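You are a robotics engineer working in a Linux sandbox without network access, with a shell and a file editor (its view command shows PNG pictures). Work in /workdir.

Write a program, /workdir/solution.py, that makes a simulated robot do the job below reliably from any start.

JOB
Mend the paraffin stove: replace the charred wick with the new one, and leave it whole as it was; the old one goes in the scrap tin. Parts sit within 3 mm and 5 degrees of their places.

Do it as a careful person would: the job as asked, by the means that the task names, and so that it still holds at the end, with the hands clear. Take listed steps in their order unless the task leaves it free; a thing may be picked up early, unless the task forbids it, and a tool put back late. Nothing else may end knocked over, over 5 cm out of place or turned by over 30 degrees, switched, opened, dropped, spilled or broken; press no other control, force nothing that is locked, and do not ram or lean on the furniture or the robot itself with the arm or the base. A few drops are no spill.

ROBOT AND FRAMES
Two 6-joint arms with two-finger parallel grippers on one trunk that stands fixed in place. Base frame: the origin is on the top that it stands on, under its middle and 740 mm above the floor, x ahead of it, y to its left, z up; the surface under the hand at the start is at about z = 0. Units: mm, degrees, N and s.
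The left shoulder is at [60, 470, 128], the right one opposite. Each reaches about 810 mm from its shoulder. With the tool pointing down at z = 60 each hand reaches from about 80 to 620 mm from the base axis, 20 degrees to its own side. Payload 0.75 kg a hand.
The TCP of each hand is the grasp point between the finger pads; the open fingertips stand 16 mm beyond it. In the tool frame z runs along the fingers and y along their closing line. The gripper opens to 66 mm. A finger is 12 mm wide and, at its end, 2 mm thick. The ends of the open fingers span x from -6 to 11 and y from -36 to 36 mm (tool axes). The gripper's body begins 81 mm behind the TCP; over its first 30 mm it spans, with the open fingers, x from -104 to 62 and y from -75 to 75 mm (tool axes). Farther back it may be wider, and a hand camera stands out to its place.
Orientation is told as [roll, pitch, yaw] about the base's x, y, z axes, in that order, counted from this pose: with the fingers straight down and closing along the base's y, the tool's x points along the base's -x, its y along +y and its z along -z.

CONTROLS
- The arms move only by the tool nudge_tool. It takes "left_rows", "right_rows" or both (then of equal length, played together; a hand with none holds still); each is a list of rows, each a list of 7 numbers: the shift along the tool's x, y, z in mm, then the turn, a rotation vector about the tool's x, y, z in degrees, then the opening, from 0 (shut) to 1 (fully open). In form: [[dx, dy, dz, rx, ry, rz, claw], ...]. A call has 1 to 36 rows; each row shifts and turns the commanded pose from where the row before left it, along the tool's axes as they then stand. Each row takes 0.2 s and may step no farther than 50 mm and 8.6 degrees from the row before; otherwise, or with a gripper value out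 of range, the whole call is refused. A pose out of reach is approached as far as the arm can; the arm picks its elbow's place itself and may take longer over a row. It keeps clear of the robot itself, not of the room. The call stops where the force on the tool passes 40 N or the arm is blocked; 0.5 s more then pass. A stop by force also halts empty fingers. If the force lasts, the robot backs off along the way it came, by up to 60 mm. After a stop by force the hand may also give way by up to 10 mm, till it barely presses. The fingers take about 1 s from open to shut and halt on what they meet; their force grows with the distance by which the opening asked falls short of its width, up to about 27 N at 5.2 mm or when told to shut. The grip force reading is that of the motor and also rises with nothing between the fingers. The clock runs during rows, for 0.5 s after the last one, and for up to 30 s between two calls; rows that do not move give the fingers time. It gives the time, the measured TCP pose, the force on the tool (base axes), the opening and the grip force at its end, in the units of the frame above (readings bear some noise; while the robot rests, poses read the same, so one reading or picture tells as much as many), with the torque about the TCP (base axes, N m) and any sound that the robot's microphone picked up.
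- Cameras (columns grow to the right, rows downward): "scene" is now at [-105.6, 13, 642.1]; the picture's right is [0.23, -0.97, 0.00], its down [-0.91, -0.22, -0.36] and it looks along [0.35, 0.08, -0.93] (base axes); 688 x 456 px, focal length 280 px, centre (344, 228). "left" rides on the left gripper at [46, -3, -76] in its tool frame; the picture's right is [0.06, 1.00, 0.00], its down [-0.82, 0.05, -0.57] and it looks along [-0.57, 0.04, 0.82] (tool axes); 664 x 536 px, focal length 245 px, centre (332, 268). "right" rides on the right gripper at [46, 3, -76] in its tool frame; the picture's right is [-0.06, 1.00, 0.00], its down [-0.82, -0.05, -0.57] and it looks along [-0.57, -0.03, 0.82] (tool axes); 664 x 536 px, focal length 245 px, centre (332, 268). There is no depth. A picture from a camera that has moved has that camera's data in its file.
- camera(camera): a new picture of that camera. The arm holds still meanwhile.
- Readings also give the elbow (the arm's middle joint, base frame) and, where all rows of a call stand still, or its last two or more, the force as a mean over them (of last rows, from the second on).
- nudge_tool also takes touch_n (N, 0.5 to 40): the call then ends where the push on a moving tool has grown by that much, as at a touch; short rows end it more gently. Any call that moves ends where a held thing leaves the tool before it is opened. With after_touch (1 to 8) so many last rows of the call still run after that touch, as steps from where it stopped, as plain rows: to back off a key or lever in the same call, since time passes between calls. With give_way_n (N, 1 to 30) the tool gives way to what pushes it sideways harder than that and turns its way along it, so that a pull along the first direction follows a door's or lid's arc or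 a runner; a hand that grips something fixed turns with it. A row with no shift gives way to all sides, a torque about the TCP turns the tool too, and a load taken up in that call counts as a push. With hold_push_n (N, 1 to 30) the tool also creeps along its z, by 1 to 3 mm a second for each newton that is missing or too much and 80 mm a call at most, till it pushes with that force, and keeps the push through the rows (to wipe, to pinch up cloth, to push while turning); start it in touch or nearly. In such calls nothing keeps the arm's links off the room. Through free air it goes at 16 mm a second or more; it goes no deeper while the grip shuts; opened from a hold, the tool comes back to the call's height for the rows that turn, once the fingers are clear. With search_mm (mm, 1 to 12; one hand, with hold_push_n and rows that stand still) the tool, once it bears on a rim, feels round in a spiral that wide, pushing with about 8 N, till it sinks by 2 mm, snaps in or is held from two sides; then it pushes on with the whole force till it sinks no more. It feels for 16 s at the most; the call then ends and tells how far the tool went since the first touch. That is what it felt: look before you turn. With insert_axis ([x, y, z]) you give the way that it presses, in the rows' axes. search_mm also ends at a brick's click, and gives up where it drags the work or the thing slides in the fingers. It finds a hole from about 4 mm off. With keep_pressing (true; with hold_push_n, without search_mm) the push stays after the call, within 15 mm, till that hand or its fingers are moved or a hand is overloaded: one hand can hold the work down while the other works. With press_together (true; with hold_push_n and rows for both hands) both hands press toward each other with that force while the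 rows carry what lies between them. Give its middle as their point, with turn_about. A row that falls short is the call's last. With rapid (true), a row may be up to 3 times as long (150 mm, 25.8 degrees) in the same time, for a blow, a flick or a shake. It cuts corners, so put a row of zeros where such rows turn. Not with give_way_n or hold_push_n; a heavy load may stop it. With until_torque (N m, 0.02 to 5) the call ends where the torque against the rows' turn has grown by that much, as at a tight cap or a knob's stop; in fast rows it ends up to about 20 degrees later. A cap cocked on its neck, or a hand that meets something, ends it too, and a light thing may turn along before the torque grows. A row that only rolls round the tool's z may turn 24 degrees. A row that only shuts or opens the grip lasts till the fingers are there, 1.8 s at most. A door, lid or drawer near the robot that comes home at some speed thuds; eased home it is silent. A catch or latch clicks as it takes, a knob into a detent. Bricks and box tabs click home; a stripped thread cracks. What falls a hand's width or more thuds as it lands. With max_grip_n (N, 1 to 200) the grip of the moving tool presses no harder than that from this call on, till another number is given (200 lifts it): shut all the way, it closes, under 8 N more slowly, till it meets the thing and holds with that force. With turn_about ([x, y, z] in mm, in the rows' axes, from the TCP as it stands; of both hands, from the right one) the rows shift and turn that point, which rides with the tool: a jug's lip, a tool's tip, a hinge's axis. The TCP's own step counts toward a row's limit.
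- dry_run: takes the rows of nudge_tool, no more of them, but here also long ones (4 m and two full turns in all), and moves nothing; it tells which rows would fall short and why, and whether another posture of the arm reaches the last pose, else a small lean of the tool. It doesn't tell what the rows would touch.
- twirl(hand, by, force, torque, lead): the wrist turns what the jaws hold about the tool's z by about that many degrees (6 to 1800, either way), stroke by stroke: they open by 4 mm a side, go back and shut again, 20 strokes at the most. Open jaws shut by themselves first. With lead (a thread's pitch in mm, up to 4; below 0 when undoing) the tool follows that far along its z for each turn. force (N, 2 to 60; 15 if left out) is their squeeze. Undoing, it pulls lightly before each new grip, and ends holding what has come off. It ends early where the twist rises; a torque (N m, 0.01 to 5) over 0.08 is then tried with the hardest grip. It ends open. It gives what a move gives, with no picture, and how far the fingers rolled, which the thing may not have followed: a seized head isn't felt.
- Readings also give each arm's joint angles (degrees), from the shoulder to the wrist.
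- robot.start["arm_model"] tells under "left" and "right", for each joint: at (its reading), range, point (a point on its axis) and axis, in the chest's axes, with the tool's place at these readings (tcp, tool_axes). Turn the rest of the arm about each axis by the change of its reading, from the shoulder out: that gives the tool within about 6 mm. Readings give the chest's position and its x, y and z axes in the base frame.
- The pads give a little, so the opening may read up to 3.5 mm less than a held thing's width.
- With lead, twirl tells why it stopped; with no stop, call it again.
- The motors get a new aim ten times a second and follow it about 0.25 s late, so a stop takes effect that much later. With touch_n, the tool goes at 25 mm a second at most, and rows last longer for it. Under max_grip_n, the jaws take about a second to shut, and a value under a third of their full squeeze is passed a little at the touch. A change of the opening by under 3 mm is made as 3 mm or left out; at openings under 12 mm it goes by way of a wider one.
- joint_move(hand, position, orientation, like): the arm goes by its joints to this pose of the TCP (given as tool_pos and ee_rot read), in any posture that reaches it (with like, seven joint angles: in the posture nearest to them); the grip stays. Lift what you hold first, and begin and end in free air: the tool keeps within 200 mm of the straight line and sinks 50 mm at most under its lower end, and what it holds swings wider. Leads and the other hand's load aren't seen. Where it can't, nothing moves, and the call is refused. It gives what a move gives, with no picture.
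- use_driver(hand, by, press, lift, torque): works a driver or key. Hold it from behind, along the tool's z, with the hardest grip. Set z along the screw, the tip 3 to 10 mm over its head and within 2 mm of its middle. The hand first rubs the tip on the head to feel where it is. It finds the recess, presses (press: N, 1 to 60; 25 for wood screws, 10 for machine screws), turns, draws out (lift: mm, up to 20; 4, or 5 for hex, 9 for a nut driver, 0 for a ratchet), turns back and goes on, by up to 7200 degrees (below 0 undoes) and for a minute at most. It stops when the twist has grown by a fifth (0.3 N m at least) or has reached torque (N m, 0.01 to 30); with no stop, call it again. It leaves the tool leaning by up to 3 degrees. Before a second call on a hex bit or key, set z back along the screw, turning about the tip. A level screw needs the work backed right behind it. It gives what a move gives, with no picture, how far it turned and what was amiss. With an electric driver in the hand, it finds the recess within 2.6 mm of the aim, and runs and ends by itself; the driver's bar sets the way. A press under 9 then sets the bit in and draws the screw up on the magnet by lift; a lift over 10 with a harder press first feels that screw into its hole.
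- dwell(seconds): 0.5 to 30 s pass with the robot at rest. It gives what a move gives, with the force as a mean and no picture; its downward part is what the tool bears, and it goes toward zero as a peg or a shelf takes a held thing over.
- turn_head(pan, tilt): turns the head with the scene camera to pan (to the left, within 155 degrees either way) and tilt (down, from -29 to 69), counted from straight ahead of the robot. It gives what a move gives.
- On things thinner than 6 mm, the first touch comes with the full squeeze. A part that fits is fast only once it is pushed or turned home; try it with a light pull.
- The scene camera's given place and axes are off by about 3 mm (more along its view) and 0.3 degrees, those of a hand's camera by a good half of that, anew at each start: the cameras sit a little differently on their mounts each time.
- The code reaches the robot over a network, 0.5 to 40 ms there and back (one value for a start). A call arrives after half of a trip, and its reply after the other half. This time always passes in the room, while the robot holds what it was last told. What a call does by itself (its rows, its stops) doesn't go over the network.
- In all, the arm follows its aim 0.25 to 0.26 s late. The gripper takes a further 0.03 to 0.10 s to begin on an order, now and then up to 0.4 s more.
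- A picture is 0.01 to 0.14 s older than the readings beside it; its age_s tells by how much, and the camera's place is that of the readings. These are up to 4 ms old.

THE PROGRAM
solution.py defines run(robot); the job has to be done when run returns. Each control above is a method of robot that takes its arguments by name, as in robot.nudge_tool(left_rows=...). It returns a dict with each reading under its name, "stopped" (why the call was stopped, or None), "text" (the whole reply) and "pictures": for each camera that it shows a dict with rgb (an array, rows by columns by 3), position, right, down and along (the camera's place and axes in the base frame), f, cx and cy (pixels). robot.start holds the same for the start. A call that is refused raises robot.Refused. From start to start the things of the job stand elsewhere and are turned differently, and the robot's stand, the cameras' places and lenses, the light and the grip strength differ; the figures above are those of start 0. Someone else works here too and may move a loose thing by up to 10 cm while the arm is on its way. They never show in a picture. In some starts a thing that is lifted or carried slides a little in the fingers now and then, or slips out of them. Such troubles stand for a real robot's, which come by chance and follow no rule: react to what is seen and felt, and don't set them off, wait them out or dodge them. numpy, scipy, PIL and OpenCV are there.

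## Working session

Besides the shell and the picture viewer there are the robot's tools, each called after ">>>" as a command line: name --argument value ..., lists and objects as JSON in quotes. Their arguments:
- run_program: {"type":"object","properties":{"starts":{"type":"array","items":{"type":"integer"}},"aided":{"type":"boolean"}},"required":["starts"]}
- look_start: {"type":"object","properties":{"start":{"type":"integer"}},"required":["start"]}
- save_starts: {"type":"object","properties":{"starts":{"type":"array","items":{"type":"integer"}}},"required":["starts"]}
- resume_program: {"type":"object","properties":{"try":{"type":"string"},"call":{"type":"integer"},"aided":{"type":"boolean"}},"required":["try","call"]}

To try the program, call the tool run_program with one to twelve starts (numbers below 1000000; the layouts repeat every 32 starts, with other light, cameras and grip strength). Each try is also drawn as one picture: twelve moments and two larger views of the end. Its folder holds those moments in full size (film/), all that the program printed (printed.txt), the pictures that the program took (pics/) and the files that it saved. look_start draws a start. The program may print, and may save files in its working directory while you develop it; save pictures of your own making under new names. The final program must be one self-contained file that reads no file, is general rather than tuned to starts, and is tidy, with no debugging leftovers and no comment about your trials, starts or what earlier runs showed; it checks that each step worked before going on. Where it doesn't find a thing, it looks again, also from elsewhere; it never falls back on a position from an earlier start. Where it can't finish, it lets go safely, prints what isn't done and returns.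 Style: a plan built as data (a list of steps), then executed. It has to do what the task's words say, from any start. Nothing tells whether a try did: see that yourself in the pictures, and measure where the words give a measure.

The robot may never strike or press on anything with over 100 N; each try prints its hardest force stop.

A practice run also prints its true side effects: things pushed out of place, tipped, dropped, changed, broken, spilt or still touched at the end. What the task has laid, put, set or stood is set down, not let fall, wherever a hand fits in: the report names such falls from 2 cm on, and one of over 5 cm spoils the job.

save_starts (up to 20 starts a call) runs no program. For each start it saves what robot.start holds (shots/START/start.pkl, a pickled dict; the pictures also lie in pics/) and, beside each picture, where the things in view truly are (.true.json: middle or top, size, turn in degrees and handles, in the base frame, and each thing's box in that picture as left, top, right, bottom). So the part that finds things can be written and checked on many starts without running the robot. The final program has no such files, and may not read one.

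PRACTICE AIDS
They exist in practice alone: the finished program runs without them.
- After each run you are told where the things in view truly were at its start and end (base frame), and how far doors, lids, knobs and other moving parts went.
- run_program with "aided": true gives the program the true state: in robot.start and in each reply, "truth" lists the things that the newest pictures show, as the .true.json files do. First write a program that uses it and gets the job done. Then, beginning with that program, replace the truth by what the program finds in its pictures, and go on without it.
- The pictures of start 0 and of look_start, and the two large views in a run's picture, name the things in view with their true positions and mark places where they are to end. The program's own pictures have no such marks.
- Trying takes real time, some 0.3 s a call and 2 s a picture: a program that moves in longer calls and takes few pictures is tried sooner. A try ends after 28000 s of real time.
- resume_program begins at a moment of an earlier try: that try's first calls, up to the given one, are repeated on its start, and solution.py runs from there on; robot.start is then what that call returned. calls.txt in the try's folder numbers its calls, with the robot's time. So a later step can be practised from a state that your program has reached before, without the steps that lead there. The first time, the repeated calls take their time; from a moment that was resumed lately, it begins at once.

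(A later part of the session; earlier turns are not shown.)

```bash
cd /workdir && cat src/d_hand.py
```

```text
# ---------------------------------------------------------------- one hand

SLACK = np.array([0.16, 0.23, 0.25, 0.1, 0.15, 0.1])  # by how much a joint's command must lead it
STRAIN = np.array([0, 0.0019, 0, 0, 0, 0])  # the shoulder's added slack and sag, per mm of the arm's overhang
PATIENCE = 12.0  # how far the arm may fall behind its aim before it counts as held up
BEARING = 9.0  # an upward force that the joints' friction doesn't feign
DRIFT = spread(0.5, 1.5)  # the part of the readings' error that changes with posture


class Hand:
    """An arm and its camera. Poses are true ones, in the base frame, unless they are called readings.

    The readings' error is estimated by a Kalman filter over six joint offsets, a shift of the whole arm
    and a twist that drifts with posture. The joints' friction acts as slack, which each move takes up.
    """

    def __init__(self, rig, side, picture):
        self.rig, self.side = rig, side
        self.claw, self.held, self.hold = 1.0, None, None
        self.aim, self.play = self.joints(), np.zeros(6)
        self.error, self.last_look = np.zeros(15), self.aim
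        self.doubt = np.diag(np.r_[1.0, 0.6, 0.8, 1.5, 2.0, 2.0, 3.0, 3.0, 3.0, np.sqrt(DRIFT.diagonal())] ** 2)
        self.mount = inverse(self.reading()) @ camera_pose(picture)

    # -- where it is

    def read(self, name):
        return self.rig.state[f"{self.side}_{name}"]

    def reading(self):
        turned = Rotation.from_euler("xyz", self.read("ee_rot"), degrees=True).as_matrix()
        return pose(self.read("tool_pos"), turned @ FINGERS_DOWN)

    def joints(self):
        return joints_for(self.side, self.reading())

    def error_map(self, q):
        return np.c_[joint_twists(self.side, q), np.eye(6)[:, 3:], np.eye(6)]

    def pose_at(self, q):
        return nudged(forward(self.side, q), self.error_map(q) @ self.error)

    def pose(self):
        return self.pose_at(self.joints())

    def joints_to(self, goal):
        q = joints_for(self.side, goal)
        for _ in range(2):
            q = joints_for(self.side, nudged(goal, -self.error_map(q) @ self.error))
        return q

    def load(self):
        """The pose of the thing in the fingers."""
        return self.pose() @ self.hold

    def grips(self, part):
        return abs(self.read("finger_gap") - part.fit.width) < 5

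    def burden(self):
        return self.held and (self.held.shape, self.hold)

    def bulk(self):
        balls = [*arm_balls(self.side, self.joints(), self.read("finger_gap"))]
        if self.held:
            balls.append(moved_balls(self.load(), self.held.shape.bulk() + [0, 0, 0, 10]))
        return np.vstack(balls)

    # -- seeing

    def calibrate(self, picture):
        """Finds where the camera sits on the hand, from the edges of the fingers."""
        lines = []
        for side in (-1, 1):
            corners = (FINGER_EDGES + [0, self.read("finger_gap") / 2, 0]) * [1, side, 1]
            lines += [(a, b, self.mount[:3, 3] - a) for a, b in zip(corners, corners[1:])]
        found = View(picture).match([(Shape(lines=lines), inverse(self.mount))], spread(0.15, (1.3, 1.3, 2.3)))
        if found.score > 0.6:
            self.mount = self.mount @ inverse(found.motion)
        return found.score > 0.6

    def look(self):
        view = View(self.rig.picture(self.side))
        view.mask_fingers(self.mount, self.read("finger_gap"))
        self.let_drift(np.abs(self.joints() - self.last_look).max())
        self.last_look = self.joints()
        return view

    def let_drift(self, degrees):
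        keep = np.r_[np.ones(9), np.full(6, math.exp(-0.03 - degrees / 40))]
        self.error *= keep
        self.doubt *= np.outer(keep, keep)
        self.doubt[9:, 9:] += DRIFT * (1 - keep[-1] ** 2)

    def in_camera(self, things):
        back = inverse(self.pose() @ self.mount)
        return [(t.shape, inverse(self.mount) @ self.hold if t is self.held else back @ t.pose) for t in things]

    def find(self, view, things, others, looseness, pivot=(0, 0, 0), least=0.4):
        """Matches things that stand together; corrects them, within their looseness, and the hand."""
        tool = self.pose()
        camera = tool @ self.mount
        by_hand = -into_camera(camera, tool[:3, 3]) @ self.error_map(self.joints())
        by_thing = into_camera(camera, carry(things[0].pose, pivot))
        prior = by_hand @ self.doubt @ by_hand.T + by_thing @ looseness @ by_thing.T
        found = view.match(self.in_camera(things), prior, self.in_camera(t for t in others if t not in things))
        if found.merit < least:
            return False
        gain = self.doubt @ by_hand.T @ np.linalg.inv(prior)
        self.error += gain @ untwist(found.motion)
        self.doubt -= gain @ (prior - found.covariance) @ gain.T
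        if looseness.any():
            motion = self.pose() @ self.mount @ found.motion @ inverse(camera)
            for thing in things:
                thing.pose = motion @ thing.pose
        return True

    def sees(self, view, thing, others):
        """Whether a thing shows just where it is thought to be."""
        by_thing = into_camera(self.pose() @ self.mount, thing.place)
        return view.match(self.in_camera([thing]), by_thing @ spread(1, 1.2) @ by_thing.T,
                          self.in_camera(t for t in others if t is not thing)).score > 0.58

    def find_load(self, view, others, looseness, least=0.4):
        """Matches the thing in the fingers and corrects how it is held."""
        by_thing = into_camera(self.mount, PAD)
        found = view.match(self.in_camera([self.held]), by_thing @ looseness @ by_thing.T,
                           self.in_camera(t for t in others if t is not self.held))
        if found.merit >= least:
            self.hold = self.mount @ found.motion @ inverse(self.mount) @ self.hold
        return found.merit >= least

    def learn_load(self, seen):
        """Takes in where another camera has seen the thing in the fingers."""
        tool, true = self.pose(), seen @ inverse(self.hold)
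        self.error[9:] += np.r_[rotvec(true[:3, :3] @ tool[:3, :3].T), true[:3, 3] - tool[:3, 3]]

    # -- moving

    def strain(self):
        T, elbow, wrist = linkage(self.side, self.aim)
        return STRAIN * np.linalg.norm((0.4 * elbow + 0.45 * wrist + 0.15 * T[:3, 3] - shoulder(self.side))[:2])

    def command(self):
        """The pose that has to be asked for, to get to the aim; `play` is the slack's share that is taken up."""
        return forward(self.side, self.aim + self.play * (SLACK + self.strain()) - self.strain())

    def anchor(self):
        """In free air: takes the place that the arm has come to as its aim."""
        q = self.joints()
        self.aim, self.play = q, np.clip(self.play + (self.aim - q) / (SLACK + self.strain()), -1, 1)

    def run(self, path, pace=25.0, rest=0, take_up=1.0, **options):
        """Moves the aim through these joint angles, at up to `pace` mm a row."""
        rows = []
        for q in path:
            here = self.command()
            self.play = take_up * np.where(np.abs(q - self.aim) > 0.03, np.sign(q - self.aim), self.play)
            self.aim = np.array(q, float)
            step = untwist(inverse(here) @ self.command())
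            count = max(1, math.ceil(max(np.linalg.norm(step[3:]) / pace, math.degrees(np.linalg.norm(step[:3])) / 6)))
            for i in range(count):
                shift = Rotation.from_rotvec(-step[:3] * i / count).apply(step[3:] / count)
                rows.append([*shift.tolist(), *np.degrees(step[:3] / count).tolist(), self.claw])
        rows += [[0.0] * 6 + [self.claw]] * rest
        for i in range(0, len(rows), 36):
            stopped = self.rig.call("nudge_tool", **{f"{self.side}_rows": rows[i:i + 36]}, **options)["stopped"]
            if stopped:
                self.anchor()
                raise Trouble(f"the {self.side} hand was stopped: {stopped}")

    def relax(self):
        """Stops pressing on whatever it touches."""
        self.run([self.joints()], pace=8.0, take_up=0.0)

    def follow(self, tools, pace=25.0):
        """Through free air, along these poses."""
        self.anchor()
        self.run([self.joints_to(T) for T in tools], pace)

    def glide(self, goal, pace=15.0):
        self.follow(steps(self.pose(), goal, 20.0), pace)

    def big_joint_step(self, q, point, shift):
        """The change of the three big joints that shifts a point of the tool's frame."""
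        twists = joint_twists(self.side, q)[:, :3].T
        rates = twists[:, 3:] + np.cross(twists[:, :3], forward(self.side, q)[:3, :3] @ point)
        return np.r_[np.linalg.solve(rates.T, shift), 0, 0, 0]

    def above(self, goal, point, height):
        """The pose from which the big joints alone lower a point of the tool's frame to its goal."""
        q = self.joints_to(goal)
        T = self.pose_at(q + self.big_joint_step(q, point, height * UP))
        return nudged(T, np.r_[0, 0, 0, carry(goal, point) + height * UP - carry(T, point)])

    def trim(self, point, goal, tolerance=0.45, tries=6):
        """Brings a point of the tool's frame to a goal by the big joints, as the wrist moves in jerks."""
        for attempt in range(tries):
            self.anchor()
            miss = goal - carry(self.pose(), point)
            if np.linalg.norm(miss * [1, 1, 0.25]) < tolerance * (1 + 0.15 * attempt):
                break
            self.run([self.aim + self.big_joint_step(self.aim, point, miss)], pace=8.0)

    def settle(self, goal, point, tolerance=0.45):
        """Comes to a pose in free air: first in its turn, then exactly with one point."""
        for _ in range(3):
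            if np.abs(self.joints_to(goal) - self.joints())[3:].max() < 0.7:
                break
            self.glide(goal)
        self.trim(point, carry(goal, point), tolerance)

    def advance(self, point, goal, step, patience, shift):
        """Takes a point of the tool's frame up or down to a goal, steering at each step; False if held up."""
        way, behind = math.copysign(1, goal[2] - carry(self.pose(), point)[2]), 0.0
        while True:
            miss = goal - carry(self.pose(), point)
            if way * miss[2] < 0.8:
                return True
            if behind > patience or (way < 0 and behind > 4 and self.read("contact_force")[2] > BEARING):
                return False
            onward = min(step, max(way * miss[2], 1.5), patience + 1 - behind)
            shift(np.r_[0.7 * np.clip(miss[:2], -2, 2) * (np.linalg.norm(miss[:2]) > 0.7), way * onward])
            gained = max(way * (miss - goal + carry(self.pose(), point))[2], 0)
            behind = max(behind + onward - gained, 0) * (0.5 if gained > 0.6 * onward else 1)

    def creep(self, point, goal, step):
        """A short, exact descent by the big joints alone."""
        def shift(by):
            self.run([self.aim + self.big_joint_step(self.aim, point, by)], pace=8.0)

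        self.anchor()
        return carry(self.pose(), point)[2] < goal[2] or self.advance(point, goal, step, PATIENCE, shift)

    def slide(self, point, height, step=10.0, patience=PATIENCE):
        """Straight up or down without turning, as a guided part has to go."""
        def shift(by):
            aimed = self.pose_at(self.aim)
            self.run([self.joints_to(T) for T in steps(aimed, pose(by) @ aimed, 4.0)], pace=5.0)

        return self.advance(point, np.r_[carry(self.pose(), point)[:2], height], step, patience, shift)

    def shake(self):
        """A small, dying shake about the aim, which frees a part that binds."""
        middle, swing = self.aim, np.array([0.25, -0.45, 0.35, 0.3, 0.3, 0.2])
        self.run([middle + size * swing for size in (1, -1, 0.7, -0.7, 0.4, -0.4, 0)], pace=4.0)

    def set_gap(self, gap, **options):
        self.claw = float(np.clip(gap / FULL_GAP, 0, 1))
        self.run([], rest=3, **options)
```

```bash
cd /workdir && cat src/e_table.py
```

```text
# ---------------------------------------------------------------- the table and what stands on it

WORK_MIDDLE, WORK_REACH = np.array([260.0, 0.0, 0.0]), np.array([340.0, 560.0])
HEAD_POSES = ((0, 62), (22, 56), (-22, 56), (0, 69))
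MOVED_BY = 115.0  # how far from its place a thing is looked for first


def standing(mm, degrees=3.0):
    """How loosely a thing that stands on a level top is known."""
    return spread((0, 0, degrees), (mm, mm, 0))


class Table:
    """Where things are, as the head's camera sees them, and where there is room between them."""

    def __init__(self, rig, hands):
        self.rig, self.hands = rig, hands
        self.stove, self.tin, self.leaflet = Thing("stove", TANK), Thing("scrap tin", TIN), Thing("leaflet", LEAFLET)
        self.parts = {name: Thing(name, fit.shape) for name, fit in PARTS.items()}
        self.head = None
        self.spots = WORK_MIDDLE + flat_grid(WORK_REACH + 100, 10)
        self.bare = np.zeros(len(self.spots), bool)

    def things(self):
        """Everything whose place is known and that no hand holds."""
        held = [hand.held for hand in self.hands]
        return [t for t in (self.stove, self.leaflet, self.tin, *self.parts.values())
                if t.pose is not None and not t.lost and t not in held]

    def near(self, place):
        return [t for t in self.things() if np.linalg.norm((t.place - place)[:2]) < 130 + min(t.shape.radius, 100)]

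    def group(self, thing):
        """The thing that stands on the table, and all that it bears."""
        base = thing.base or thing
        return [base] + [t for t in self.things() if t.base is base]

    def seat(self, part):
        return raised(self.stove.pose, part.fit.seat)

    def top(self, base, without):
        """How high a group of things stands, one of them apart."""
        return max(t.place[2] + t.shape.height for t in self.group(base) if t is not without) if base else 0.0

    def shift(self, base, foot):
        motion = foot @ inverse(base.pose)
        for thing in self.group(base):
            thing.pose = motion @ thing.pose

    # -- seeing

    def look(self, head=HEAD_POSES[0]):
        if head != self.head:
            self.rig.call("turn_head", pan=head[0], tilt=head[1])
            self.head = head
        picture = self.rig.picture("scene")
        view, camera = View(picture), camera_pose(picture)
        balls = np.vstack([hand.bulk() for hand in self.hands])
        view.mask_balls(carry(inverse(camera), balls[:, :3]), balls[:, 3] + 6)
        return view, camera

    def sweep(self, view, camera, group, middle, reach, yaws=None, least=0.5):
        """The best place within reach where a group of things shows and nothing else stands."""
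        base = group[0]
        others = [t for t in self.things() if t is not base and t.base is not base]
        items = [(t.shape, np.eye(4) if t is base else inverse(base.pose) @ t.pose) for t in group]
        if yaws is None:
            yaws = np.arange(0, 180 if base is self.tin else 90, 7.5) if any(t.shape.lines for t in group) else [0]
        for match, foot in view.sweep(items, camera, middle, reach, yaws, grain=2 + int(base.shape.radius / 60),
                                      others=[(t.shape, inverse(camera) @ t.pose) for t in others]):
            if match.merit > least and all(t.shape.distance(carry(inverse(t.pose), foot[:3, 3:].T + 5 * UP))[0] > 12
                                           for t in others):
                return foot
        return None

    def find_stove(self, view, camera):
        """Finds the whole stove: its place by the tank and the drum, then its turn by the pan support."""
        self.stove.pose = np.eye(4)
        for part in self.parts.values():
            if part.name != "new wick":
                part.base, part.pose = self.stove, self.seat(part)
        outside = [self.stove, self.parts["drum"], self.parts["pan support"]]
        foot = self.sweep(view, camera, outside[:2], WORK_MIDDLE, WORK_REACH)
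        if foot is not None:
            foot = self.sweep(view, camera, outside, foot[:3, 3], 1)
        if foot is not None:
            self.shift(self.stove, upright(foot[:3, 3], wrapped(heading(foot), 90)))
        return foot is not None

    def find_all(self):
        """Finds the whole stove and the things round it, and where the table is bare."""
        stove_found, loose = False, [self.leaflet, self.tin, self.parts["new wick"]]
        for head in HEAD_POSES:
            view, camera = self.look(head)
            stove_found = stove_found or self.find_stove(view, camera)
            for thing in loose:
                if stove_found and thing.pose is None:
                    yaws = np.arange(-90, 91, 4) if thing is self.leaflet else None
                    thing.pose = self.sweep(view, camera, [thing], WORK_MIDDLE, WORK_REACH, yaws)
            self.note_bare(view, camera)
            if all(thing.pose is not None for thing in loose):
                return
        missing = [t.name for t in loose[1:] if t.pose is None] if stove_found else ["stove"]
        if missing:
            raise Trouble("can't find the " + " or the ".join(missing))

    def note_bare(self, view, camera):
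        """Notes the spots that show the colour which most of the table has."""
        points = carry(inverse(camera), self.spots)
        shown, colours = view.shows(points), np.log(view.image[view.cells(points)] + 4)
        tints = np.c_[np.diff(colours, axis=1), colours.mean(1) / 8]
        near = shown & np.all(np.abs(self.spots - WORK_MIDDLE)[:, :2] < 0.7 * WORK_REACH, axis=1)
        self.bare |= shown & (np.linalg.norm(tints - np.median(tints[near], axis=0), axis=1) < 0.14)

    def showing(self, view, camera, things):
        """How well some things show where they are thought to be."""
        by_foot = into_camera(camera, things[0].place)
        items, others = ([(t.shape, inverse(camera) @ t.pose) for t in some]
                         for some in (things, [t for t in self.near(things[0].place) if t not in things]))
        return view.match(items, by_foot @ spread((0.3, 0.3, 2), 3.5) @ by_foot.T, others).merit

    def search(self, part, view, camera, all_over):
        """Looks for a lost part where it was, round about there, and then all over the table."""
        part.lost = self.showing(view, camera, [part]) < 0.55
        for middle, reach in [(part.place, MOVED_BY), (WORK_MIDDLE, WORK_REACH)][:1 + all_over]:
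            foot = self.sweep(view, camera, [part], middle, reach, least=0.55) if part.lost else None
            if foot is not None:
                part.pose, part.base, part.lost = foot, None, False
        return not part.lost

    def refresh(self):
        """Follows things that have been moved, as far as they are in sight; tells whether any were."""
        view, camera = self.look()
        moved = False
        for base in [t for t in self.things() if t.base is None]:
            outside = [base] + sorted(self.group(base)[1:], key=lambda t: -t.shape.radius)[:2]
            merit = self.showing(view, camera, outside)
            if merit < 0.55:
                turns = range(-15, 16, 5) if any(t.shape.lines for t in outside) else (0,)
                foot = self.sweep(view, camera, outside, base.place, MOVED_BY, np.add(heading(base.pose), turns),
                                  least=max(0.55, merit + 0.15))
                if foot is not None and np.linalg.norm(foot[:3, 3] - base.place) > 8:
                    print(f"the {base.name} has been moved")
                    self.shift(base, foot)
                    moved = True
        return moved

    # -- room

    def clearance(self, hand, tools, gap, load=None, ignore=(), slack=0.0):
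        """For each tool pose, the room round the arm and a (shape, hold) load; None if one is out of reach."""
        joints = np.array([joints_for(hand.side, T) for T in tools])
        if min(map(ease, joints)) < slack:
            return None
        upper, balls = map(np.array, zip(*(arm_balls(hand.side, q, gap) for q in joints)))
        if load:
            bulk = load[0].bulk()
            balls = np.concatenate([balls, [moved_balls(T @ load[1], bulk) for T in tools]], axis=1)
        flat = balls.reshape(-1, 4)
        fixed = np.vstack([TRUNK_BALLS, *(other.bulk() for other in self.hands if other is not hand)])
        gaps = [(cdist(flat[:, :3], fixed[:, :3]) - fixed[:, 3]).min(1), flat[:, 2] + 25,
                np.concatenate([(cdist(b[:, :3], u[:8, :3]) - u[:8, 3]).min(1) for b, u in zip(balls, upper)])]
        gaps += [t.shape.distance(carry(inverse(t.pose), flat[:, :3])) for t in self.things() if t not in ignore]
        return (np.min(gaps, axis=0) - flat[:, 3]).reshape(len(tools), -1).min(1)

    def route(self, hand, goal):
        """Tool poses along a short and roomy way to the goal."""
        start, best, most = hand.pose(), None, 5.0
        slack = min(0.0, ease(joints_for(hand.side, start)) - 2)
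        ways = [(corners, by_joints) for corners in sorted(self.ways(start, goal), key=way_length)
                for by_joints in (False, True)]
        for corners, by_joints in ways:
            tools = [T for A, B in zip(corners, corners[1:])
                     for T in (swing(hand.side, A, B) if by_joints else steps(A, B, 20.0))]
            room = self.clearance(hand, tools, hand.read("finger_gap"), hand.burden(), slack=slack)
            if room is None or np.abs(np.diff([joints_for(hand.side, T) for T in [start, *tools]], axis=0)).max() > 30:
                continue
            if hand.held and max(tilt(T @ hand.hold) for T in tools) > max(tilt(hand.load()), tilt(goal @ hand.hold)) + 8:
                continue
            from_ends = cdist([T[:3, 3] for T in tools], [start[:3, 3], goal[:3, 3]]).min(1)
            room = (room + np.maximum(22 - 0.25 * from_ends, 0)).min()
            if room > most + 2:
                best, most = tools, room
            if most > 32:
                break
        if best is None:
            raise Trouble(f"the {hand.side} hand has no free way")
        return best

    @staticmethod
    def ways(start, goal):
        yield [start, goal]
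        low, high = sorted([start[2, 3], goal[2, 3]])
        for top in high + np.array([0, 30, 70, 120]):
            up, over = raised(start, top - start[2, 3]), raised(goal, top - goal[2, 3])
            yield from ([start, up, goal], [start, over, goal], [start, up, over, goal])
        chance = np.random.default_rng(0)
        for _ in range(200):
            corners = [between(start, goal, share) for share in np.sort(chance.uniform(-0.1, 1.1, 2)).clip(0, 1)]
            for T in corners:
                T[:3, 3] = *(T[:2, 3] + chance.normal(0, 55, 2)), chance.uniform(low, high + 90)
            yield [start, *corners, goal]

    def parking(self, part, busy, side):
        """Bare spots and their costs, the best first: roomy, handy for one arm, clear of the busy balls."""
        rows = len(np.unique(self.spots[:, 1]))
        bare = cv2.medianBlur(self.bare.reshape(rows, -1).astype(np.uint8), 3)
        room = 10 * cv2.distanceTransform(bare, cv2.DIST_L2, 5).ravel() + 10
        for thing in self.things():
            if thing is not part:
                room = np.minimum(room, thing.shape.distance(carry(inverse(thing.pose), self.spots + 10 * UP)))
        low = np.vstack([TRUNK_BALLS, busy])
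        low = low[low[:, 2] - low[:, 3] < part.shape.height + 25]
        room = np.minimum(room, (cdist(self.spots[:, :2], low[:, :2]) - low[:, 3]).min(1) + 10) - part.shape.radius
        stretch = np.abs(np.linalg.norm((self.spots - shoulder(side))[:, :2], axis=1) - 440)
        cost = (np.maximum(65 - room, 0) / 15 + np.maximum(stretch - 70, 0) / 50
                + np.linalg.norm(self.spots - self.stove.place, axis=1) / 250)
        cost[(room < 18) | (stretch > 200)] = np.inf
        while cost.min() < np.inf:
            spot = self.spots[cost.argmin()]
            yield cost.min(), spot
            cost[np.linalg.norm(self.spots - spot, axis=1) < 35] = np.inf


def swing(side, A, B):
    """Poses on the way from A to B on which the joints turn evenly, without A."""
    first, last = joints_for(side, A), joints_for(side, B)
    count = 1 + int(np.abs(last - first).max() / 3)
    return [forward(side, q) for q in np.linspace(first, last, count + 1)[1:-1]] + [B]


def way_length(corners):
    return np.linalg.norm(np.diff([T[:3, 3] for T in corners], axis=0), axis=1).sum()
```

```bash
cd /workdir && cat src/f_job.py
```

```text
# ---------------------------------------------------------------- the job

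@dataclass(frozen=True)
class Step:
    part: str
    target: str  # "table", "scrap tin" or "stove"
    side: str  # the hand that is tried first


def make_plan():
    stripped = [("pan support", "right"), ("drum", "left"), ("flame spreader", "right"),
                ("outer flame tube", "right"), ("inner flame tube", "right"), ("collar", "right")]
    return [*(Step(part, "table", side) for part, side in stripped),
            Step("charred wick", "scrap tin", "right"),
            Step("new wick", "stove", "left"),
            *(Step(part, "stove", side) for part, side in reversed(stripped))]


@dataclass
class Move:
    """One way to carry a part to a place."""
    cost: float
    hand: Hand
    grip: np.ndarray  # the tool's pose in the part's frame
    base: Thing  # the stove, the tin, or None for the table
    spot: np.ndarray  # the part's pose on that base

    @property
    def goal(self):
        return self.base.pose @ self.spot if self.base else self.spot


TRIES = 6
HOVER = 14.0  # the room under a part that is carried over something
TIN_FLOOR = 4.0
HOME = np.array([250.0, 420.0, 350.0])
EXACT = np.zeros((6, 6))


def misfit(T, goal):
    """How far a part is from a pose: sideways, upward, and in tilt."""
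    off = inverse(goal) @ T
    return math.hypot(*off[:2, 3]), off[2, 3], tilt(off)


class Job:
    def __init__(self, robot):
        self.rig = Rig(robot)
        self.hands = {side: Hand(self.rig, side, robot.start["pictures"][side]) for side in SIDES}
        self.table = Table(self.rig, list(self.hands.values()))
        self.mishaps = []  # tool poses at which something went wrong

    def other(self, hand):
        return next(other for other in self.hands.values() if other is not hand)

    def holder(self, part):
        return next((hand for hand in self.hands.values() if hand.held is part), None)

    # -- the steps

    def prepare(self):
        """Finds everything, and lets each hand learn its own errors from a safe distance."""
        for hand in self.hands.values():
            hand.calibrate(self.rig.robot.start["pictures"][hand.side])
        self.table.find_all()
        for hand in sorted(self.hands.values(), key=lambda hand: hand.side):
            self.rest(self.other(hand))
            for back, height, lean in ((220, 340, 35), (130, 310, 22)):
                self.travel(hand, self.lookout(hand, self.table.stove.place, back, height, lean))
                self.sight(hand, self.table.stove, tries=2)

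    def perform(self, step):
        part, troubles = self.table.parts[step.part], 0
        for _ in range(TRIES):
            try:
                if troubles:
                    self.recover(part, thorough=troubles > 1)
                for cover in [t for t in self.table.things() if t.base is part]:
                    self.perform(Step(cover.name, "table", step.side))
                if not self.done(step):
                    move = self.choose(part, step)
                    if not move.hand.held:
                        self.take(move.hand, part, move.grip)
                    (self.fit if move.base is self.table.stove else self.set_down)(move.hand, part, move)
                if self.done(step):
                    return
            except Trouble as trouble:
                print(f"{part.name}: {trouble}")
                self.mishaps += [hand.pose() for hand in self.hands.values()]
                troubles += 1
        raise Trouble(f"the {part.name} doesn't get to the {step.target}")

    def done(self, step):
        part = self.table.parts[step.part]
        if part.lost or self.holder(part) or (part.base.name if part.base else "table") != step.target:
            return False
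        if step.target == "stove":
            return self.seated(part)
        return step.target == "scrap tin" or tilt(part.pose) < 10

    def seated(self, part):
        sideways, height, slant = misfit(part.pose, self.table.seat(part))
        return sideways < 2.3 and abs(height) < 2 and slant < 3

    def recover(self, part, thorough):
        """Backs off after any trouble, and finds out where things now are."""
        for hand in self.hands.values():
            if self.resting(hand) and not hand.held:
                continue
            hand.relax()
            hand.run([], rest=4)
            if hand.held and not hand.grips(hand.held):
                self.follow_fall(hand)
            if not hand.held:
                hand.set_gap(max(part.fit.opening, hand.read("finger_gap")))
            self.get_clear(hand)
        for hand in self.hands.values():
            if thorough or not hand.held:
                self.rest(hand)
        self.table.refresh()
        if part.lost:
            self.search(part)

    def follow_fall(self, hand):
        """Finds a part that has slipped out of the fingers, on whatever lies under them."""
        part, table, load = hand.held, self.table, hand.load()
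        print(f"the {part.name} has slipped out")
        hand.held, part.pose = None, upright([*load[:2, 3], 0], heading(load))
        if np.linalg.norm(part.place - table.stove.place) < 20:
            part.base, part.pose = table.stove, upright(table.seat(part)[:3, 3], heading(load))
        elif np.linalg.norm(part.place - table.tin.place) < 40:
            part.base, part.pose = table.tin, raised(part.pose, TIN_FLOOR)
        hand.set_gap(part.fit.opening)
        looseness = spread(4, (3, 3, 8)) if part.base is table.stove else standing(8, 10)
        part.lost = not hand.find(hand.look(), [part], table.near(part.place), looseness, least=0.55)

    def search(self, part):
        """Looks for a lost part with the head, with each hand from above, and in what came off before it."""
        table = self.table
        if any(table.search(part, *table.look(head), all_over=True) for head in HEAD_POSES):
            return
        for hand in self.hands.values():
            post = self.lookout(hand, part.place * [1, 1, 0], 110, 290, 15)
            room = table.clearance(hand, [post], FULL_GAP)
            if room is not None and room[0] > 15:
                self.travel(hand, post)
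                found = table.search(part, hand.look(), hand.pose() @ hand.mount, all_over=False)
                self.rest(hand)
                if found:
                    return
        for cover in table.parts.values():
            if cover.fit.drags == part.name and cover.base is None:
                print(f"the {part.name} may have come off inside the {cover.name}")
                part.pose, part.base, part.lost, cover.base = cover.pose, None, False, part
                return
        raise Trouble("it is nowhere to be seen")

    def finish(self):
        """Puts down whatever is still held, and takes the hands away."""
        for hand in self.hands.values():
            for action in (self.park_load, self.shed_load, self.rest):
                try:
                    action(hand)
                except Trouble as trouble:
                    print(f"while leaving off: {trouble}")

    def park_load(self, hand):
        if hand.held:
            self.recover(hand.held, thorough=False)
        if hand.held:
            self.perform(Step(hand.held.name, "table", hand.side))

    def shed_load(self, hand):
        """Lowers a part till something bears it, wherever that is, and lets go."""
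        if hand.held:
            hand.slide(hand.hold[:3, 3], -15, step=5)
            self.let_go(hand, None)

    # -- choosing

    def choose(self, part, step):
        """The best way to bring the part to its target, or else to a spot from which that can be done."""
        stove, tin, holder = self.table.stove, self.table.tin, self.holder(part)
        hands = [holder] if holder else sorted(self.hands.values(), key=lambda hand: hand.side != step.side)
        if step.target != "table":
            base, height = (stove, part.fit.seat) if step.target == "stove" else (tin, TIN_FLOOR)
            for hand in hands:
                self.rest(self.other(hand))
                move = self.best_move(hand, part, base, pose(height * UP))
                if move:
                    return move
        for hand in hands:
            self.rest(self.other(hand))
            best = None
            for cost, spot in self.table.parking(part, self.working_room(), step.side):
                if best and cost + 0.5 > best.cost:
                    break
                best = self.best_move(hand, part, None, pose(spot), cost, best)
            if best:
                return best
        raise Trouble("no hand can get at it")

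    def best_move(self, hand, part, base, spot, cost=0.0, best=None):
        """The handiest grip for both ends of a move; on the stove, a part is given its old turn if it can be."""
        fit = part.fit
        goal = base.pose @ spot if base else spot
        turns = {a: upright((0, 0, 0), a) for a in range(0, 360, 15)}
        square = {a: T for a, T in turns.items() if a % 90 == 0 or not fit.finned}
        keeps_turn = base is self.table.stove and part.name != "new wick"
        for grip_cost, grip in [(0, inverse(hand.hold))] if hand.held else fit.grips():
            if best and cost + grip_cost >= best.cost:
                break
            puts = {b: self.awkwardness(hand, part, base, goal @ T, grip) for b, T in (square if base else turns).items()}
            if min(puts.values()) == math.inf:
                continue
            takes = {0: 0} if hand.held else {a: self.awkwardness(hand, part, part.base, part.pose, T @ grip)
                                              for a, T in square.items()}
            total, a, b = min((cost + grip_cost + takes[a] + puts[b] + 3 * (keeps_turn and a != b), a, b)
                              for a in takes for b in puts)
            if total < (best.cost if best else math.inf):
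                best = Move(total, hand, turns[a] @ grip, base, spot @ turns[(b - a) % 360])
        return best

    def awkwardness(self, hand, part, base, place, grip):
        """What it costs to hold a part by this grip, from its place up to where it is clear of its base."""
        lift = max(self.table.top(base, part) + HOVER - place[2, 3], 45)
        tools = [raised(place, height) @ grip for height in (0, lift / 2, lift + 5)]
        joints = [joints_for(hand.side, T) for T in tools]
        spare = min(map(ease, joints))
        if spare < 3 or np.abs(joints[0][[3, 5]]).max() > 140:
            return math.inf
        ignore = [part, *(self.table.group(base) if base else ())]
        room = self.table.clearance(hand, tools, part.fit.opening, ignore=ignore).min()
        if room < 6:
            return math.inf
        mishaps = sum(apart(T, tools[1], 200) < 70 for T in self.mishaps)
        return np.abs(joints[0][[3, 5]]).sum() / 70 + max(30 - room, 0) / 5 + max(15 - spare, 0) / 4 + mishaps

    def working_room(self):
        """The bulk of the arms at their lowest work, which parked parts must leave free."""
        table, balls = self.table, []
        wick = table.parts["new wick"]
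        for side, thing, height in (("left", table.stove, 110), ("right", table.stove, 110),
                                    ("right", table.tin, 40), ("left", wick, 40)):
            if thing.pose is not None and thing.base is None:
                tool = pose(thing.place + height * UP, tool_axes(bearing(side, thing.place), 30))
                balls += arm_balls(side, joints_for(side, tool), FULL_GAP)
        return np.vstack(balls)

    # -- getting about

    def travel(self, hand, goal):
        if apart(hand.pose(), goal, 60) > 3:
            hand.follow(self.table.route(hand, goal))

    @staticmethod
    def resting(hand):
        return np.linalg.norm(hand.pose()[:3, 3] - HOME * [1, SIDES[hand.side], 1]) < 30

    def rest(self, hand):
        """Takes a hand out of the other's way, and out of the head camera's."""
        if not self.resting(hand):
            place, lean = HOME * [1, SIDES[hand.side], 1], 180 - tilt(hand.pose()) if hand.held else 25
            self.travel(hand, pose(place, tool_axes(bearing(hand.side, place), lean)))

    def get_clear(self, hand, lift=0):
        """Lifts the fingers, or what they hold, straight up till they are clear of everything."""
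        start = hand.pose()
        while lift < 200:
            room = self.table.clearance(hand, [raised(start, lift)], hand.read("finger_gap"), hand.burden())
            if room is None or room[0] >= HOVER - 2:
                break
            lift += 3
        for _ in range(3):
            if hand.slide(PAD, carry(start, PAD)[2] + lift):
                return
            hand.shake()
        raise Trouble(f"the {hand.side} hand doesn't come free")

    @staticmethod
    def lookout(hand, place, back, height, lean, aside=0):
        azimuth = bearing(hand.side, place) + aside
        return pose(place + turn("z", azimuth) @ [-back, 0, height], tool_axes(azimuth, lean))

    # -- seeing

    def sight(self, hand, thing, view=None, looseness=EXACT, tries=1):
        """Finds the group that a thing belongs to, in the hand's camera."""
        for attempt in range(tries):
            others = self.table.near(thing.place) + [h.held for h in self.hands.values() if h.held]
            if hand.find(view or hand.look(), self.table.group(thing), others, looseness):
                return
            if attempt + 1 < tries:
                self.table.refresh()
        raise Trouble(f"the {hand.side} hand doesn't see the {thing.name}")

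    def sight_part(self, hand, part, looseness):
        """Finds a part that is to be taken, with what it sits on."""
        view, others = hand.look(), self.table.near(part.place)
        if part.base:
            self.sight(hand, part, view, looseness)
        found = part.base or hand.find(view, self.table.group(part), others, looseness)
        if not (found and hand.sees(view, part, others)):
            part.lost = True
            raise Trouble("it isn't in its place")

    def sight_load(self, hand, base):
        """Finds the part in the fingers, and the stove or tin under it."""
        part, view = hand.held, hand.look()
        others = self.table.near(hand.load()[:3, 3])
        if not (hand.find_load(view, others, spread(1.5, 1.5), 0.55) or hand.find_load(view, others, spread(6, 6))):
            raise Trouble("it can't be made out in the fingers")
        if base is self.table.tin:
            self.sight(hand, base, view, standing(4))
        elif base and not part.fit.pinched:
            self.sight(hand, base, view)
        elif base:
            watcher, part.pose = self.other(hand), hand.load()
            view = watcher.look()
            self.sight(watcher, base, view)
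            if not watcher.find(view, [part], others, spread(1.5, 4), pivot=part.fit.pads * UP):
                raise Trouble("the other hand doesn't see it")
            hand.learn_load(part.pose)

    def post_watcher(self, hand):
        """Sets a hand where its camera sees the foot of what the other one fits."""
        posts = [self.lookout(hand, self.table.stove.place, back, height, 48, aside)
                 for aside in (0, 15, -15, 30, -30) for back in (140, 120) for height in (170, 200)]
        rooms = [self.table.clearance(hand, [post], FULL_GAP, slack=5) for post in posts]
        hand.set_gap(FULL_GAP)
        self.travel(hand, posts[np.argmax([-99 if room is None else min(room[0], 30) for room in rooms])])
        self.sight(hand, self.table.stove)

    # -- handling

    def take(self, hand, part, grip):
        fit = part.fit
        looseness = EXACT if part.base is self.table.stove else standing(4)
        over = carry(part.pose, part.shape.bulk()[:, :3])[:, 2].max() - carry(part.pose @ grip, PAD)[2] + 20
        hand.claw = fit.opening / FULL_GAP
        self.travel(hand, raised(part.pose @ grip, over + 15))
        self.sight_part(hand, part, looseness)
        hand.settle(hand.above(part.pose @ grip, PAD, over - 4), PAD, 1.0)
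        self.sight_part(hand, part, looseness / 9)
        if not hand.creep(PAD, carry(part.pose @ grip, PAD), step=10):
            raise Trouble("the fingers are held up on their way down")
        self.sight(hand, part, looseness=looseness / 9)
        hand.trim(PAD, carry(part.pose @ grip, PAD), 0.7)
        hand.set_gap(0, max_grip_n=fit.force)
        if not hand.grips(part):
            raise Trouble("the fingers have missed it")
        hand.held, hand.hold, part.base = part, inverse(hand.pose()) @ part.pose, None
        self.lift(hand)

    def lift(self, hand):
        """Lifts a part clear; if it drags another one along, it pushes that back and tries again."""
        part, height = hand.held, carry(hand.pose(), PAD)[2]
        inside = [t for t in self.table.near(part.place) if t.name == part.fit.drags
                  and np.linalg.norm(t.place - part.place) < 10]
        for tries_left in reversed(range(TRIES)):
            self.get_clear(hand, 20)
            self.sight_load(hand, None)
            if not tries_left or all(hand.sees(hand.look(), t, [part, *self.table.near(t.place)]) for t in inside):
                return
            print(f"the {part.fit.drags} comes along with the {part.name}")
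            for _ in range(2):
                hand.slide(PAD, height + 1, step=6)
                hand.shake()
            hand.relax()

    def let_go(self, hand, base):
        part = hand.held
        hand.relax()
        part.pose, part.base, hand.held = hand.load(), base, None
        hand.set_gap(part.fit.opening)
        self.get_clear(hand)

    def set_down(self, hand, part, move):
        """Stands the part on the table or in the tin."""
        self.travel(hand, raised(move.goal, self.table.top(move.base, part) + 30) @ inverse(hand.hold))
        self.sight_load(hand, move.base)
        if not move.base and self.table.refresh():
            raise Trouble("its spot has to be chosen anew")
        foot = hand.hold[:3, 3]
        hand.settle(hand.above(move.goal @ inverse(hand.hold), foot, 16), foot, 2.0)
        if hand.creep(foot, move.goal[:3, 3] + 2 * UP, step=4):
            hand.slide(foot, -15, step=2.5, patience=3.5)
        if abs(hand.load()[2, 3] - move.goal[2, 3]) > 7:
            raise Trouble("it doesn't come to rest where it should")
        rested = upright([*hand.load()[:2, 3], move.goal[2, 3]], heading(hand.load()))
        self.let_go(hand, move.base)
        part.pose = rested
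        if not hand.find(hand.look(), [part], self.table.near(part.place), standing(3)):
            raise Trouble("it isn't where it was set down")

    def fit(self, hand, part, move):
        """Lowers the part onto its seat on the stove."""
        fit, stove = part.fit, self.table.stove

        def at(height):
            return raised(move.goal, height - fit.seat) @ inverse(hand.hold)

        top = self.table.top(stove, part)
        self.travel(hand, at(top + HOVER + 6))
        if fit.pinched:
            self.post_watcher(self.other(hand))
        self.sight_load(hand, stove)
        if top > fit.mouth + 20:
            hand.settle(at(top + HOVER - 4), hand.hold[:3, 3], 1.5)
            hand.glide(at(fit.mouth + 22))
            self.sight_load(hand, stove)
        for _ in range(4):
            if self.line_up(hand, move, at(fit.mouth - 2)) and self.push_home(hand, move):
                break
            hand.relax()
            hand.slide(hand.hold[:3, 3], fit.mouth + 7)
            self.sight_load(hand, stove)
        else:
            raise Trouble("it doesn't go onto its seat")
        self.let_go(hand, stove)
        self.inspect(hand, part)

    def line_up(self, hand, move, entered):
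        """Brings the part upright and just over the mouth of its seat; False if it doesn't come to rest there."""
        foot = hand.hold[:3, 3]
        hand.settle(hand.above(entered, foot, 7), foot)
        for _ in range(4):
            self.sight_load(hand, move.base)
            sideways, _, slant = misfit(hand.load(), move.goal)
            if sideways < 0.6:
                return slant < 3
            hand.trim(hand.hold[:3, 3], move.goal[:3, 3] + (hand.held.fit.mouth + 5 - hand.held.fit.seat) * UP)
        return sideways < 1.2 and slant < 3

    def push_home(self, hand, move):
        """Through the mouth, and down onto the middle of the seat; False if it isn't then seen to sit there."""
        fit, foot, seat = hand.held.fit, hand.hold[:3, 3], move.goal[:3, 3]
        if not hand.creep(foot, seat + max(fit.mouth - 8 - fit.seat, 3) * UP, step=3):
            return False
        for _ in range(3):
            if hand.load()[2, 3] < fit.seat + 6 or hand.slide(foot, fit.seat + 5):
                break
            hand.shake()
        else:
            return False
        self.sight_load(hand, move.base)
        for _ in range(3):
            if misfit(hand.load(), move.goal)[0] > 0.9:
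                hand.trim(hand.hold[:3, 3], seat + 3 * UP, tolerance=0.6, tries=3)
            hand.creep(hand.hold[:3, 3], seat, step=2)
            self.sight_load(hand, move.base)
            sideways, height, _ = misfit(hand.load(), move.goal)
            if sideways < 1.3 and height < 2:
                return True
        return sideways < 2 and height < 2.5

    def inspect(self, hand, part):
        """Measures how a part sits on the stove, now that it is let go."""
        view, seat = hand.look(), upright(self.table.seat(part)[:3, 3], heading(part.pose))
        rest = [t for t in self.table.group(part) if t is not part]
        part.pose = seat
        hand.find(view, rest, [part], EXACT)
        if not hand.find(view, [part], rest, spread(2, 2)):
            raise Trouble("it isn't seen on its seat")
        if self.seated(part):
            part.pose = upright([*(seat[:2, 3] + part.place[:2]) / 2, seat[2, 3]], heading(part.pose))


def run(robot):
    job, plan = Job(robot), make_plan()
    try:
        job.prepare()
        while plan:
            job.perform(plan[0])
            print(f"{plan[0].part}: at the {plan.pop(0).target}")
    except Trouble as trouble:
        print(f"stopped: {trouble}")
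        print("not done: " + "; ".join(f"{step.part} to the {step.target}" for step in plan))
    job.finish()
```

```bash
cd /workdir && cp -r src /tmp/src_026 && cat dev/hooks.py dev/x0.py dev/mk.sh dev/sc.py dev/fin.py dev/ov.py && ls runs | tail -40
```

```text
# ======== development hooks (never part of the final program)
import pickle as _pk, time as _tm
np.set_printoptions(precision=2, suppress=True, linewidth=220)
DBG = dict(n=0, log=[], tag='', depth=0, calls=[])
_F, _print = [], print
def _dbg(*a):
    if not _F: _F.append(open('debug.txt', 'w'))
    _print(*a, file=_F[0], flush=True)
def print(*a):
    _dbg('##', DBG['n'], *a)
    if ': at the' not in str(a[0]): _print(DBG['n'], *a)
_call, _pic, _match = Rig.call, Rig.picture, View.match
def _c(self, name, **k):
    DBG['n'] += 1; r = _call(self, name, **k)
    DBG['calls'].append(dict(n=DBG['n'], name=name, args=k, held=[h.held and h.held.name for h in HANDS], slack=None, r={a: b for a, b in r.items() if a not in ('pictures', 'text', 'truth')}))
    if r.get('stopped'): print('   !! call', DBG['n'], 'stopped:', r['stopped'])
    for line in r['text'].split('\n'):
        if not line.startswith(('time:', 'left', 'right', 'chest', 'head pan')) and line.strip() and not line.startswith(('truth', 'stopped')): print('   !! call', DBG['n'], line[:300])
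    return r
def _p(self, cam):
    DBG['n'] += 1; r = self.robot.camera(camera=cam); DBG['pic'] = (DBG['n'], cam); _truth(r.get('truth')); return r['pictures'][cam]
_T = {}
def _truth(ts):
    if isinstance(ts, dict): ts = ts.get('things')
    for t in ts or ():
        p = t.get('centre') or t.get('top') or (0, 0, 0); v = (*[round(x) for x in p], round(t.get('yaw') or 0), round(t.get('tilt') or 0))
        if _T.get(t['name']) != v: _dbg('        T', t['name'], v)
        _T[t['name']] = v
def _names(): return {id(v): k for k, v in globals().items() if isinstance(v, Shape)}
def _m(self, items, cov, others=(), **k):
    f = _match(self, items, cov, others, **k); nm = _names()
    enc = lambda its: [(nm.get(id(s)), T) for s, T in its]
    DBG['log'].append(dict(pic=DBG.get('pic'), items=enc(items), others=enc(others), cov=cov, X=f.motion, score=f.score, free=np.packbits(self.free), sum=float(self.image.sum())))
    x = untwist(f.motion); c = items[0][1][:3, 3]
    _dbg(f"        m{len(DBG['log'])-1} {DBG.get('pic')} {'+'.join(str(nm.get(id(s)))[:3] for s, _ in items)} sc {f.score:.2f} seen {f.seen:.2f} sur {f.surprise:.1f} rot {np.degrees(np.linalg.norm(x[:3])):.1f} d {carry(f.motion, c) - c}")
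    return f
Rig.call, Rig.picture, View.match = _c, _p, _m
def _state(h):
    s = f"pad {carry(h.pose(), PAD).round(1)} lag {(h.pose()[:3, 3] - h.pose_at(h.aim)[:3, 3]).round(1)} F {np.round(h.read('contact_force'))} gap {h.read('finger_gap')}"
    if h.held:
        L = h.load(); s += f" load {L[:3, 3].round(1)} tilt {(L[:2, 2] * 57.3).round(1)} yaw {heading(L):.0f}"
    return s
def _trace(cls, name, hand=lambda s, a: s):
    f = getattr(cls, name)
    def g(self, *a, **k):
        n = DBG['n']; r = f(self, *a, **k)
        if DBG['n'] > n: _dbg(f"   {n}-{DBG['n']} {hand(self, a).side[0]} {name} {r if isinstance(r, (bool, np.bool_)) else ''} {_state(hand(self, a))}")
        return r
    setattr(cls, name, g)
for _n in ('settle', 'creep', 'slide', 'shake', 'relax', 'set_gap'): _trace(Hand, _n)
for _n in ('travel', 'sight_load', 'line_up', 'push_home', 'inspect'): _trace(Job, _n, lambda s, a: a[0])
_ch = Job.choose
def _choose(s, part, step):
    m = _ch(s, part, step)
    def az(T): return round(wrapped(heading(T @ pose(rotation=FINGERS_DOWN)) - bearing(m.hand.side, T[:3, 3])))
    _dbg(f"== {DBG['n']} {part.name}->{step.target} {m.hand.side} cost {m.cost:.1f} lean {180-tilt(m.grip):.0f} az {az(part.pose@m.grip)} {az(m.goal@m.grip)} from {part.place.round()} goal {m.goal[:3,3].round(1)} yaw {heading(m.goal):.0f}")
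    return m
Job.choose = _choose
HANDS = []
_hi = Hand.__init__
def _init(s, *a):
    _hi(s, *a); HANDS.append(s)
Hand.__init__ = _init
_run = run
def run(robot):
    DBG['calls'].append(dict(n=0, name='start', args={}, held=[None, None], slack=None, r={a: b for a, b in robot.start.items() if a not in ('pictures', 'text', 'truth')}))
    try: _run(robot)
    finally: _pk.dump(DBG['calls'], open('calls.pkl', 'wb')); _pk.dump(DBG['log'], open('log.pkl', 'wb')); _dbg('cpu', _tm.process_time())

#!/bin/bash
# usage: mk.sh [experiment.py] ; builds solution.py (with hooks) and dev/S.py (library only)
cd /workdir
cat src/*.py > dev/S.py
cat src/*.py $1 dev/hooks.py > solution.py
python3 -c "import ast;ast.parse(open('solution.py').read())"
import re,sys,glob,collections,numpy as np
S=collections.defaultdict(list)
for p in sys.argv[1:]:
  for d in glob.glob(f'/workdir/runs/{p}*'):
    for l in open(d+'/debug.txt'):
        m=re.match(r"\s+m(\d+) \((\d+), '(\w+)'\) (\S+) sc (\S+) seen (\S+) sur (\S+)",l)
        if m:
            sc,seen,sur=map(float,m.group(5,6,7))
            S[('scene' if m[3]=='scene' else 'hand',m[4])].append((round(sc*min(1,.5+seen)-.003*sur,2),d.split('/')[-1][:3]+'_'+d.split('start')[1],int(m[1]),seen))
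for k in sorted(S):
    v=sorted(S[k]); a=np.array([x[0] for x in v])
    if k[0]=='scene': v=[x for x in v if x[3]>.6]; a=np.array([x[0] for x in v])
    print(k,len(v),'pct',np.percentile(a,[2,10,50]).round(2),[f'{x[0]}:{x[1]}m{x[2]}' for x in v[:5]])
"""last true pose of each part in aided runs (relative to the new wick's axis), and any tilt events"""
import re,sys,glob
for d in sorted(glob.glob(f'/workdir/runs/{sys.argv[1]}*'),key=lambda x:int(x.split('start')[1])):
    T={};first={};odd=[];n=0;seat={}
    for l in open(d+'/debug.txt'):
        m=re.match(r'\s+T (.*) \((.*)\)',l)
        if m:
            v=eval(m[2]); T[m[1]]=v; first.setdefault(m[1],v)
            if v[4]>5: odd.append((n,m[1],v[2],v[4]))
        m=re.match(r'\s+(\d+)-(\d+) ',l)
        if m: n=int(m[2])
        m=re.match(r'## \d+ (.*): at the stove',l)
        if m:
            k={'collar':'wick collar','drum':'stove drum'}.get(m[1],m[1]); s=T['paraffin stove']; v=T[k]
            seat[k]=f"{m[1][:5]} {v[0]-s[0]},{v[1]-s[1]-9},{v[2]} y{v[3]-first[k][3]} t{v[4]}"
    print(d.split('/')[-1],'|'.join(seat.values()),'stove',T['paraffin stove'][3],odd[:6])
"""usage: ov.py run cols k m1 m2 ... : overlays of logged matches (cyan prior, red result)"""
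from R import *
log=loadlog(sys.argv[1]); ims=[]; k=float(sys.argv[3])
for a in sys.argv[4:]:
    full=a.endswith('f'); e=log[int(a.rstrip('f'))]; v=view(e)
    im=overlay(v,items(e),items(e,'others',False),k=int(max(k,1)),box=(0,0,*v.free.shape[::-1]) if full else None,its2=items(e,moved=False),label=f"m{a} {v.name} {e['score']:.2f}")
    ims.append(im)
tile(ims,int(sys.argv[2]))
014_start5
015_start5
016_start5
017_start0
018_start0
018_start30
019_start2
019_start30
019_start5
019_start6
020_start10
020_start11
020_start12
020_start13
020_start14
020_start15
020_start16
020_start17
020_start18
020_start7
020_start8
020_start9
021_start11
022_start13
023_start11
024_start13
025_start19
025_start20
025_start21
025_start22
025_start23
025_start24
025_start25
025_start26
025_start27
025_start28
025_start29
025_start31
026_start11
026_start25
```

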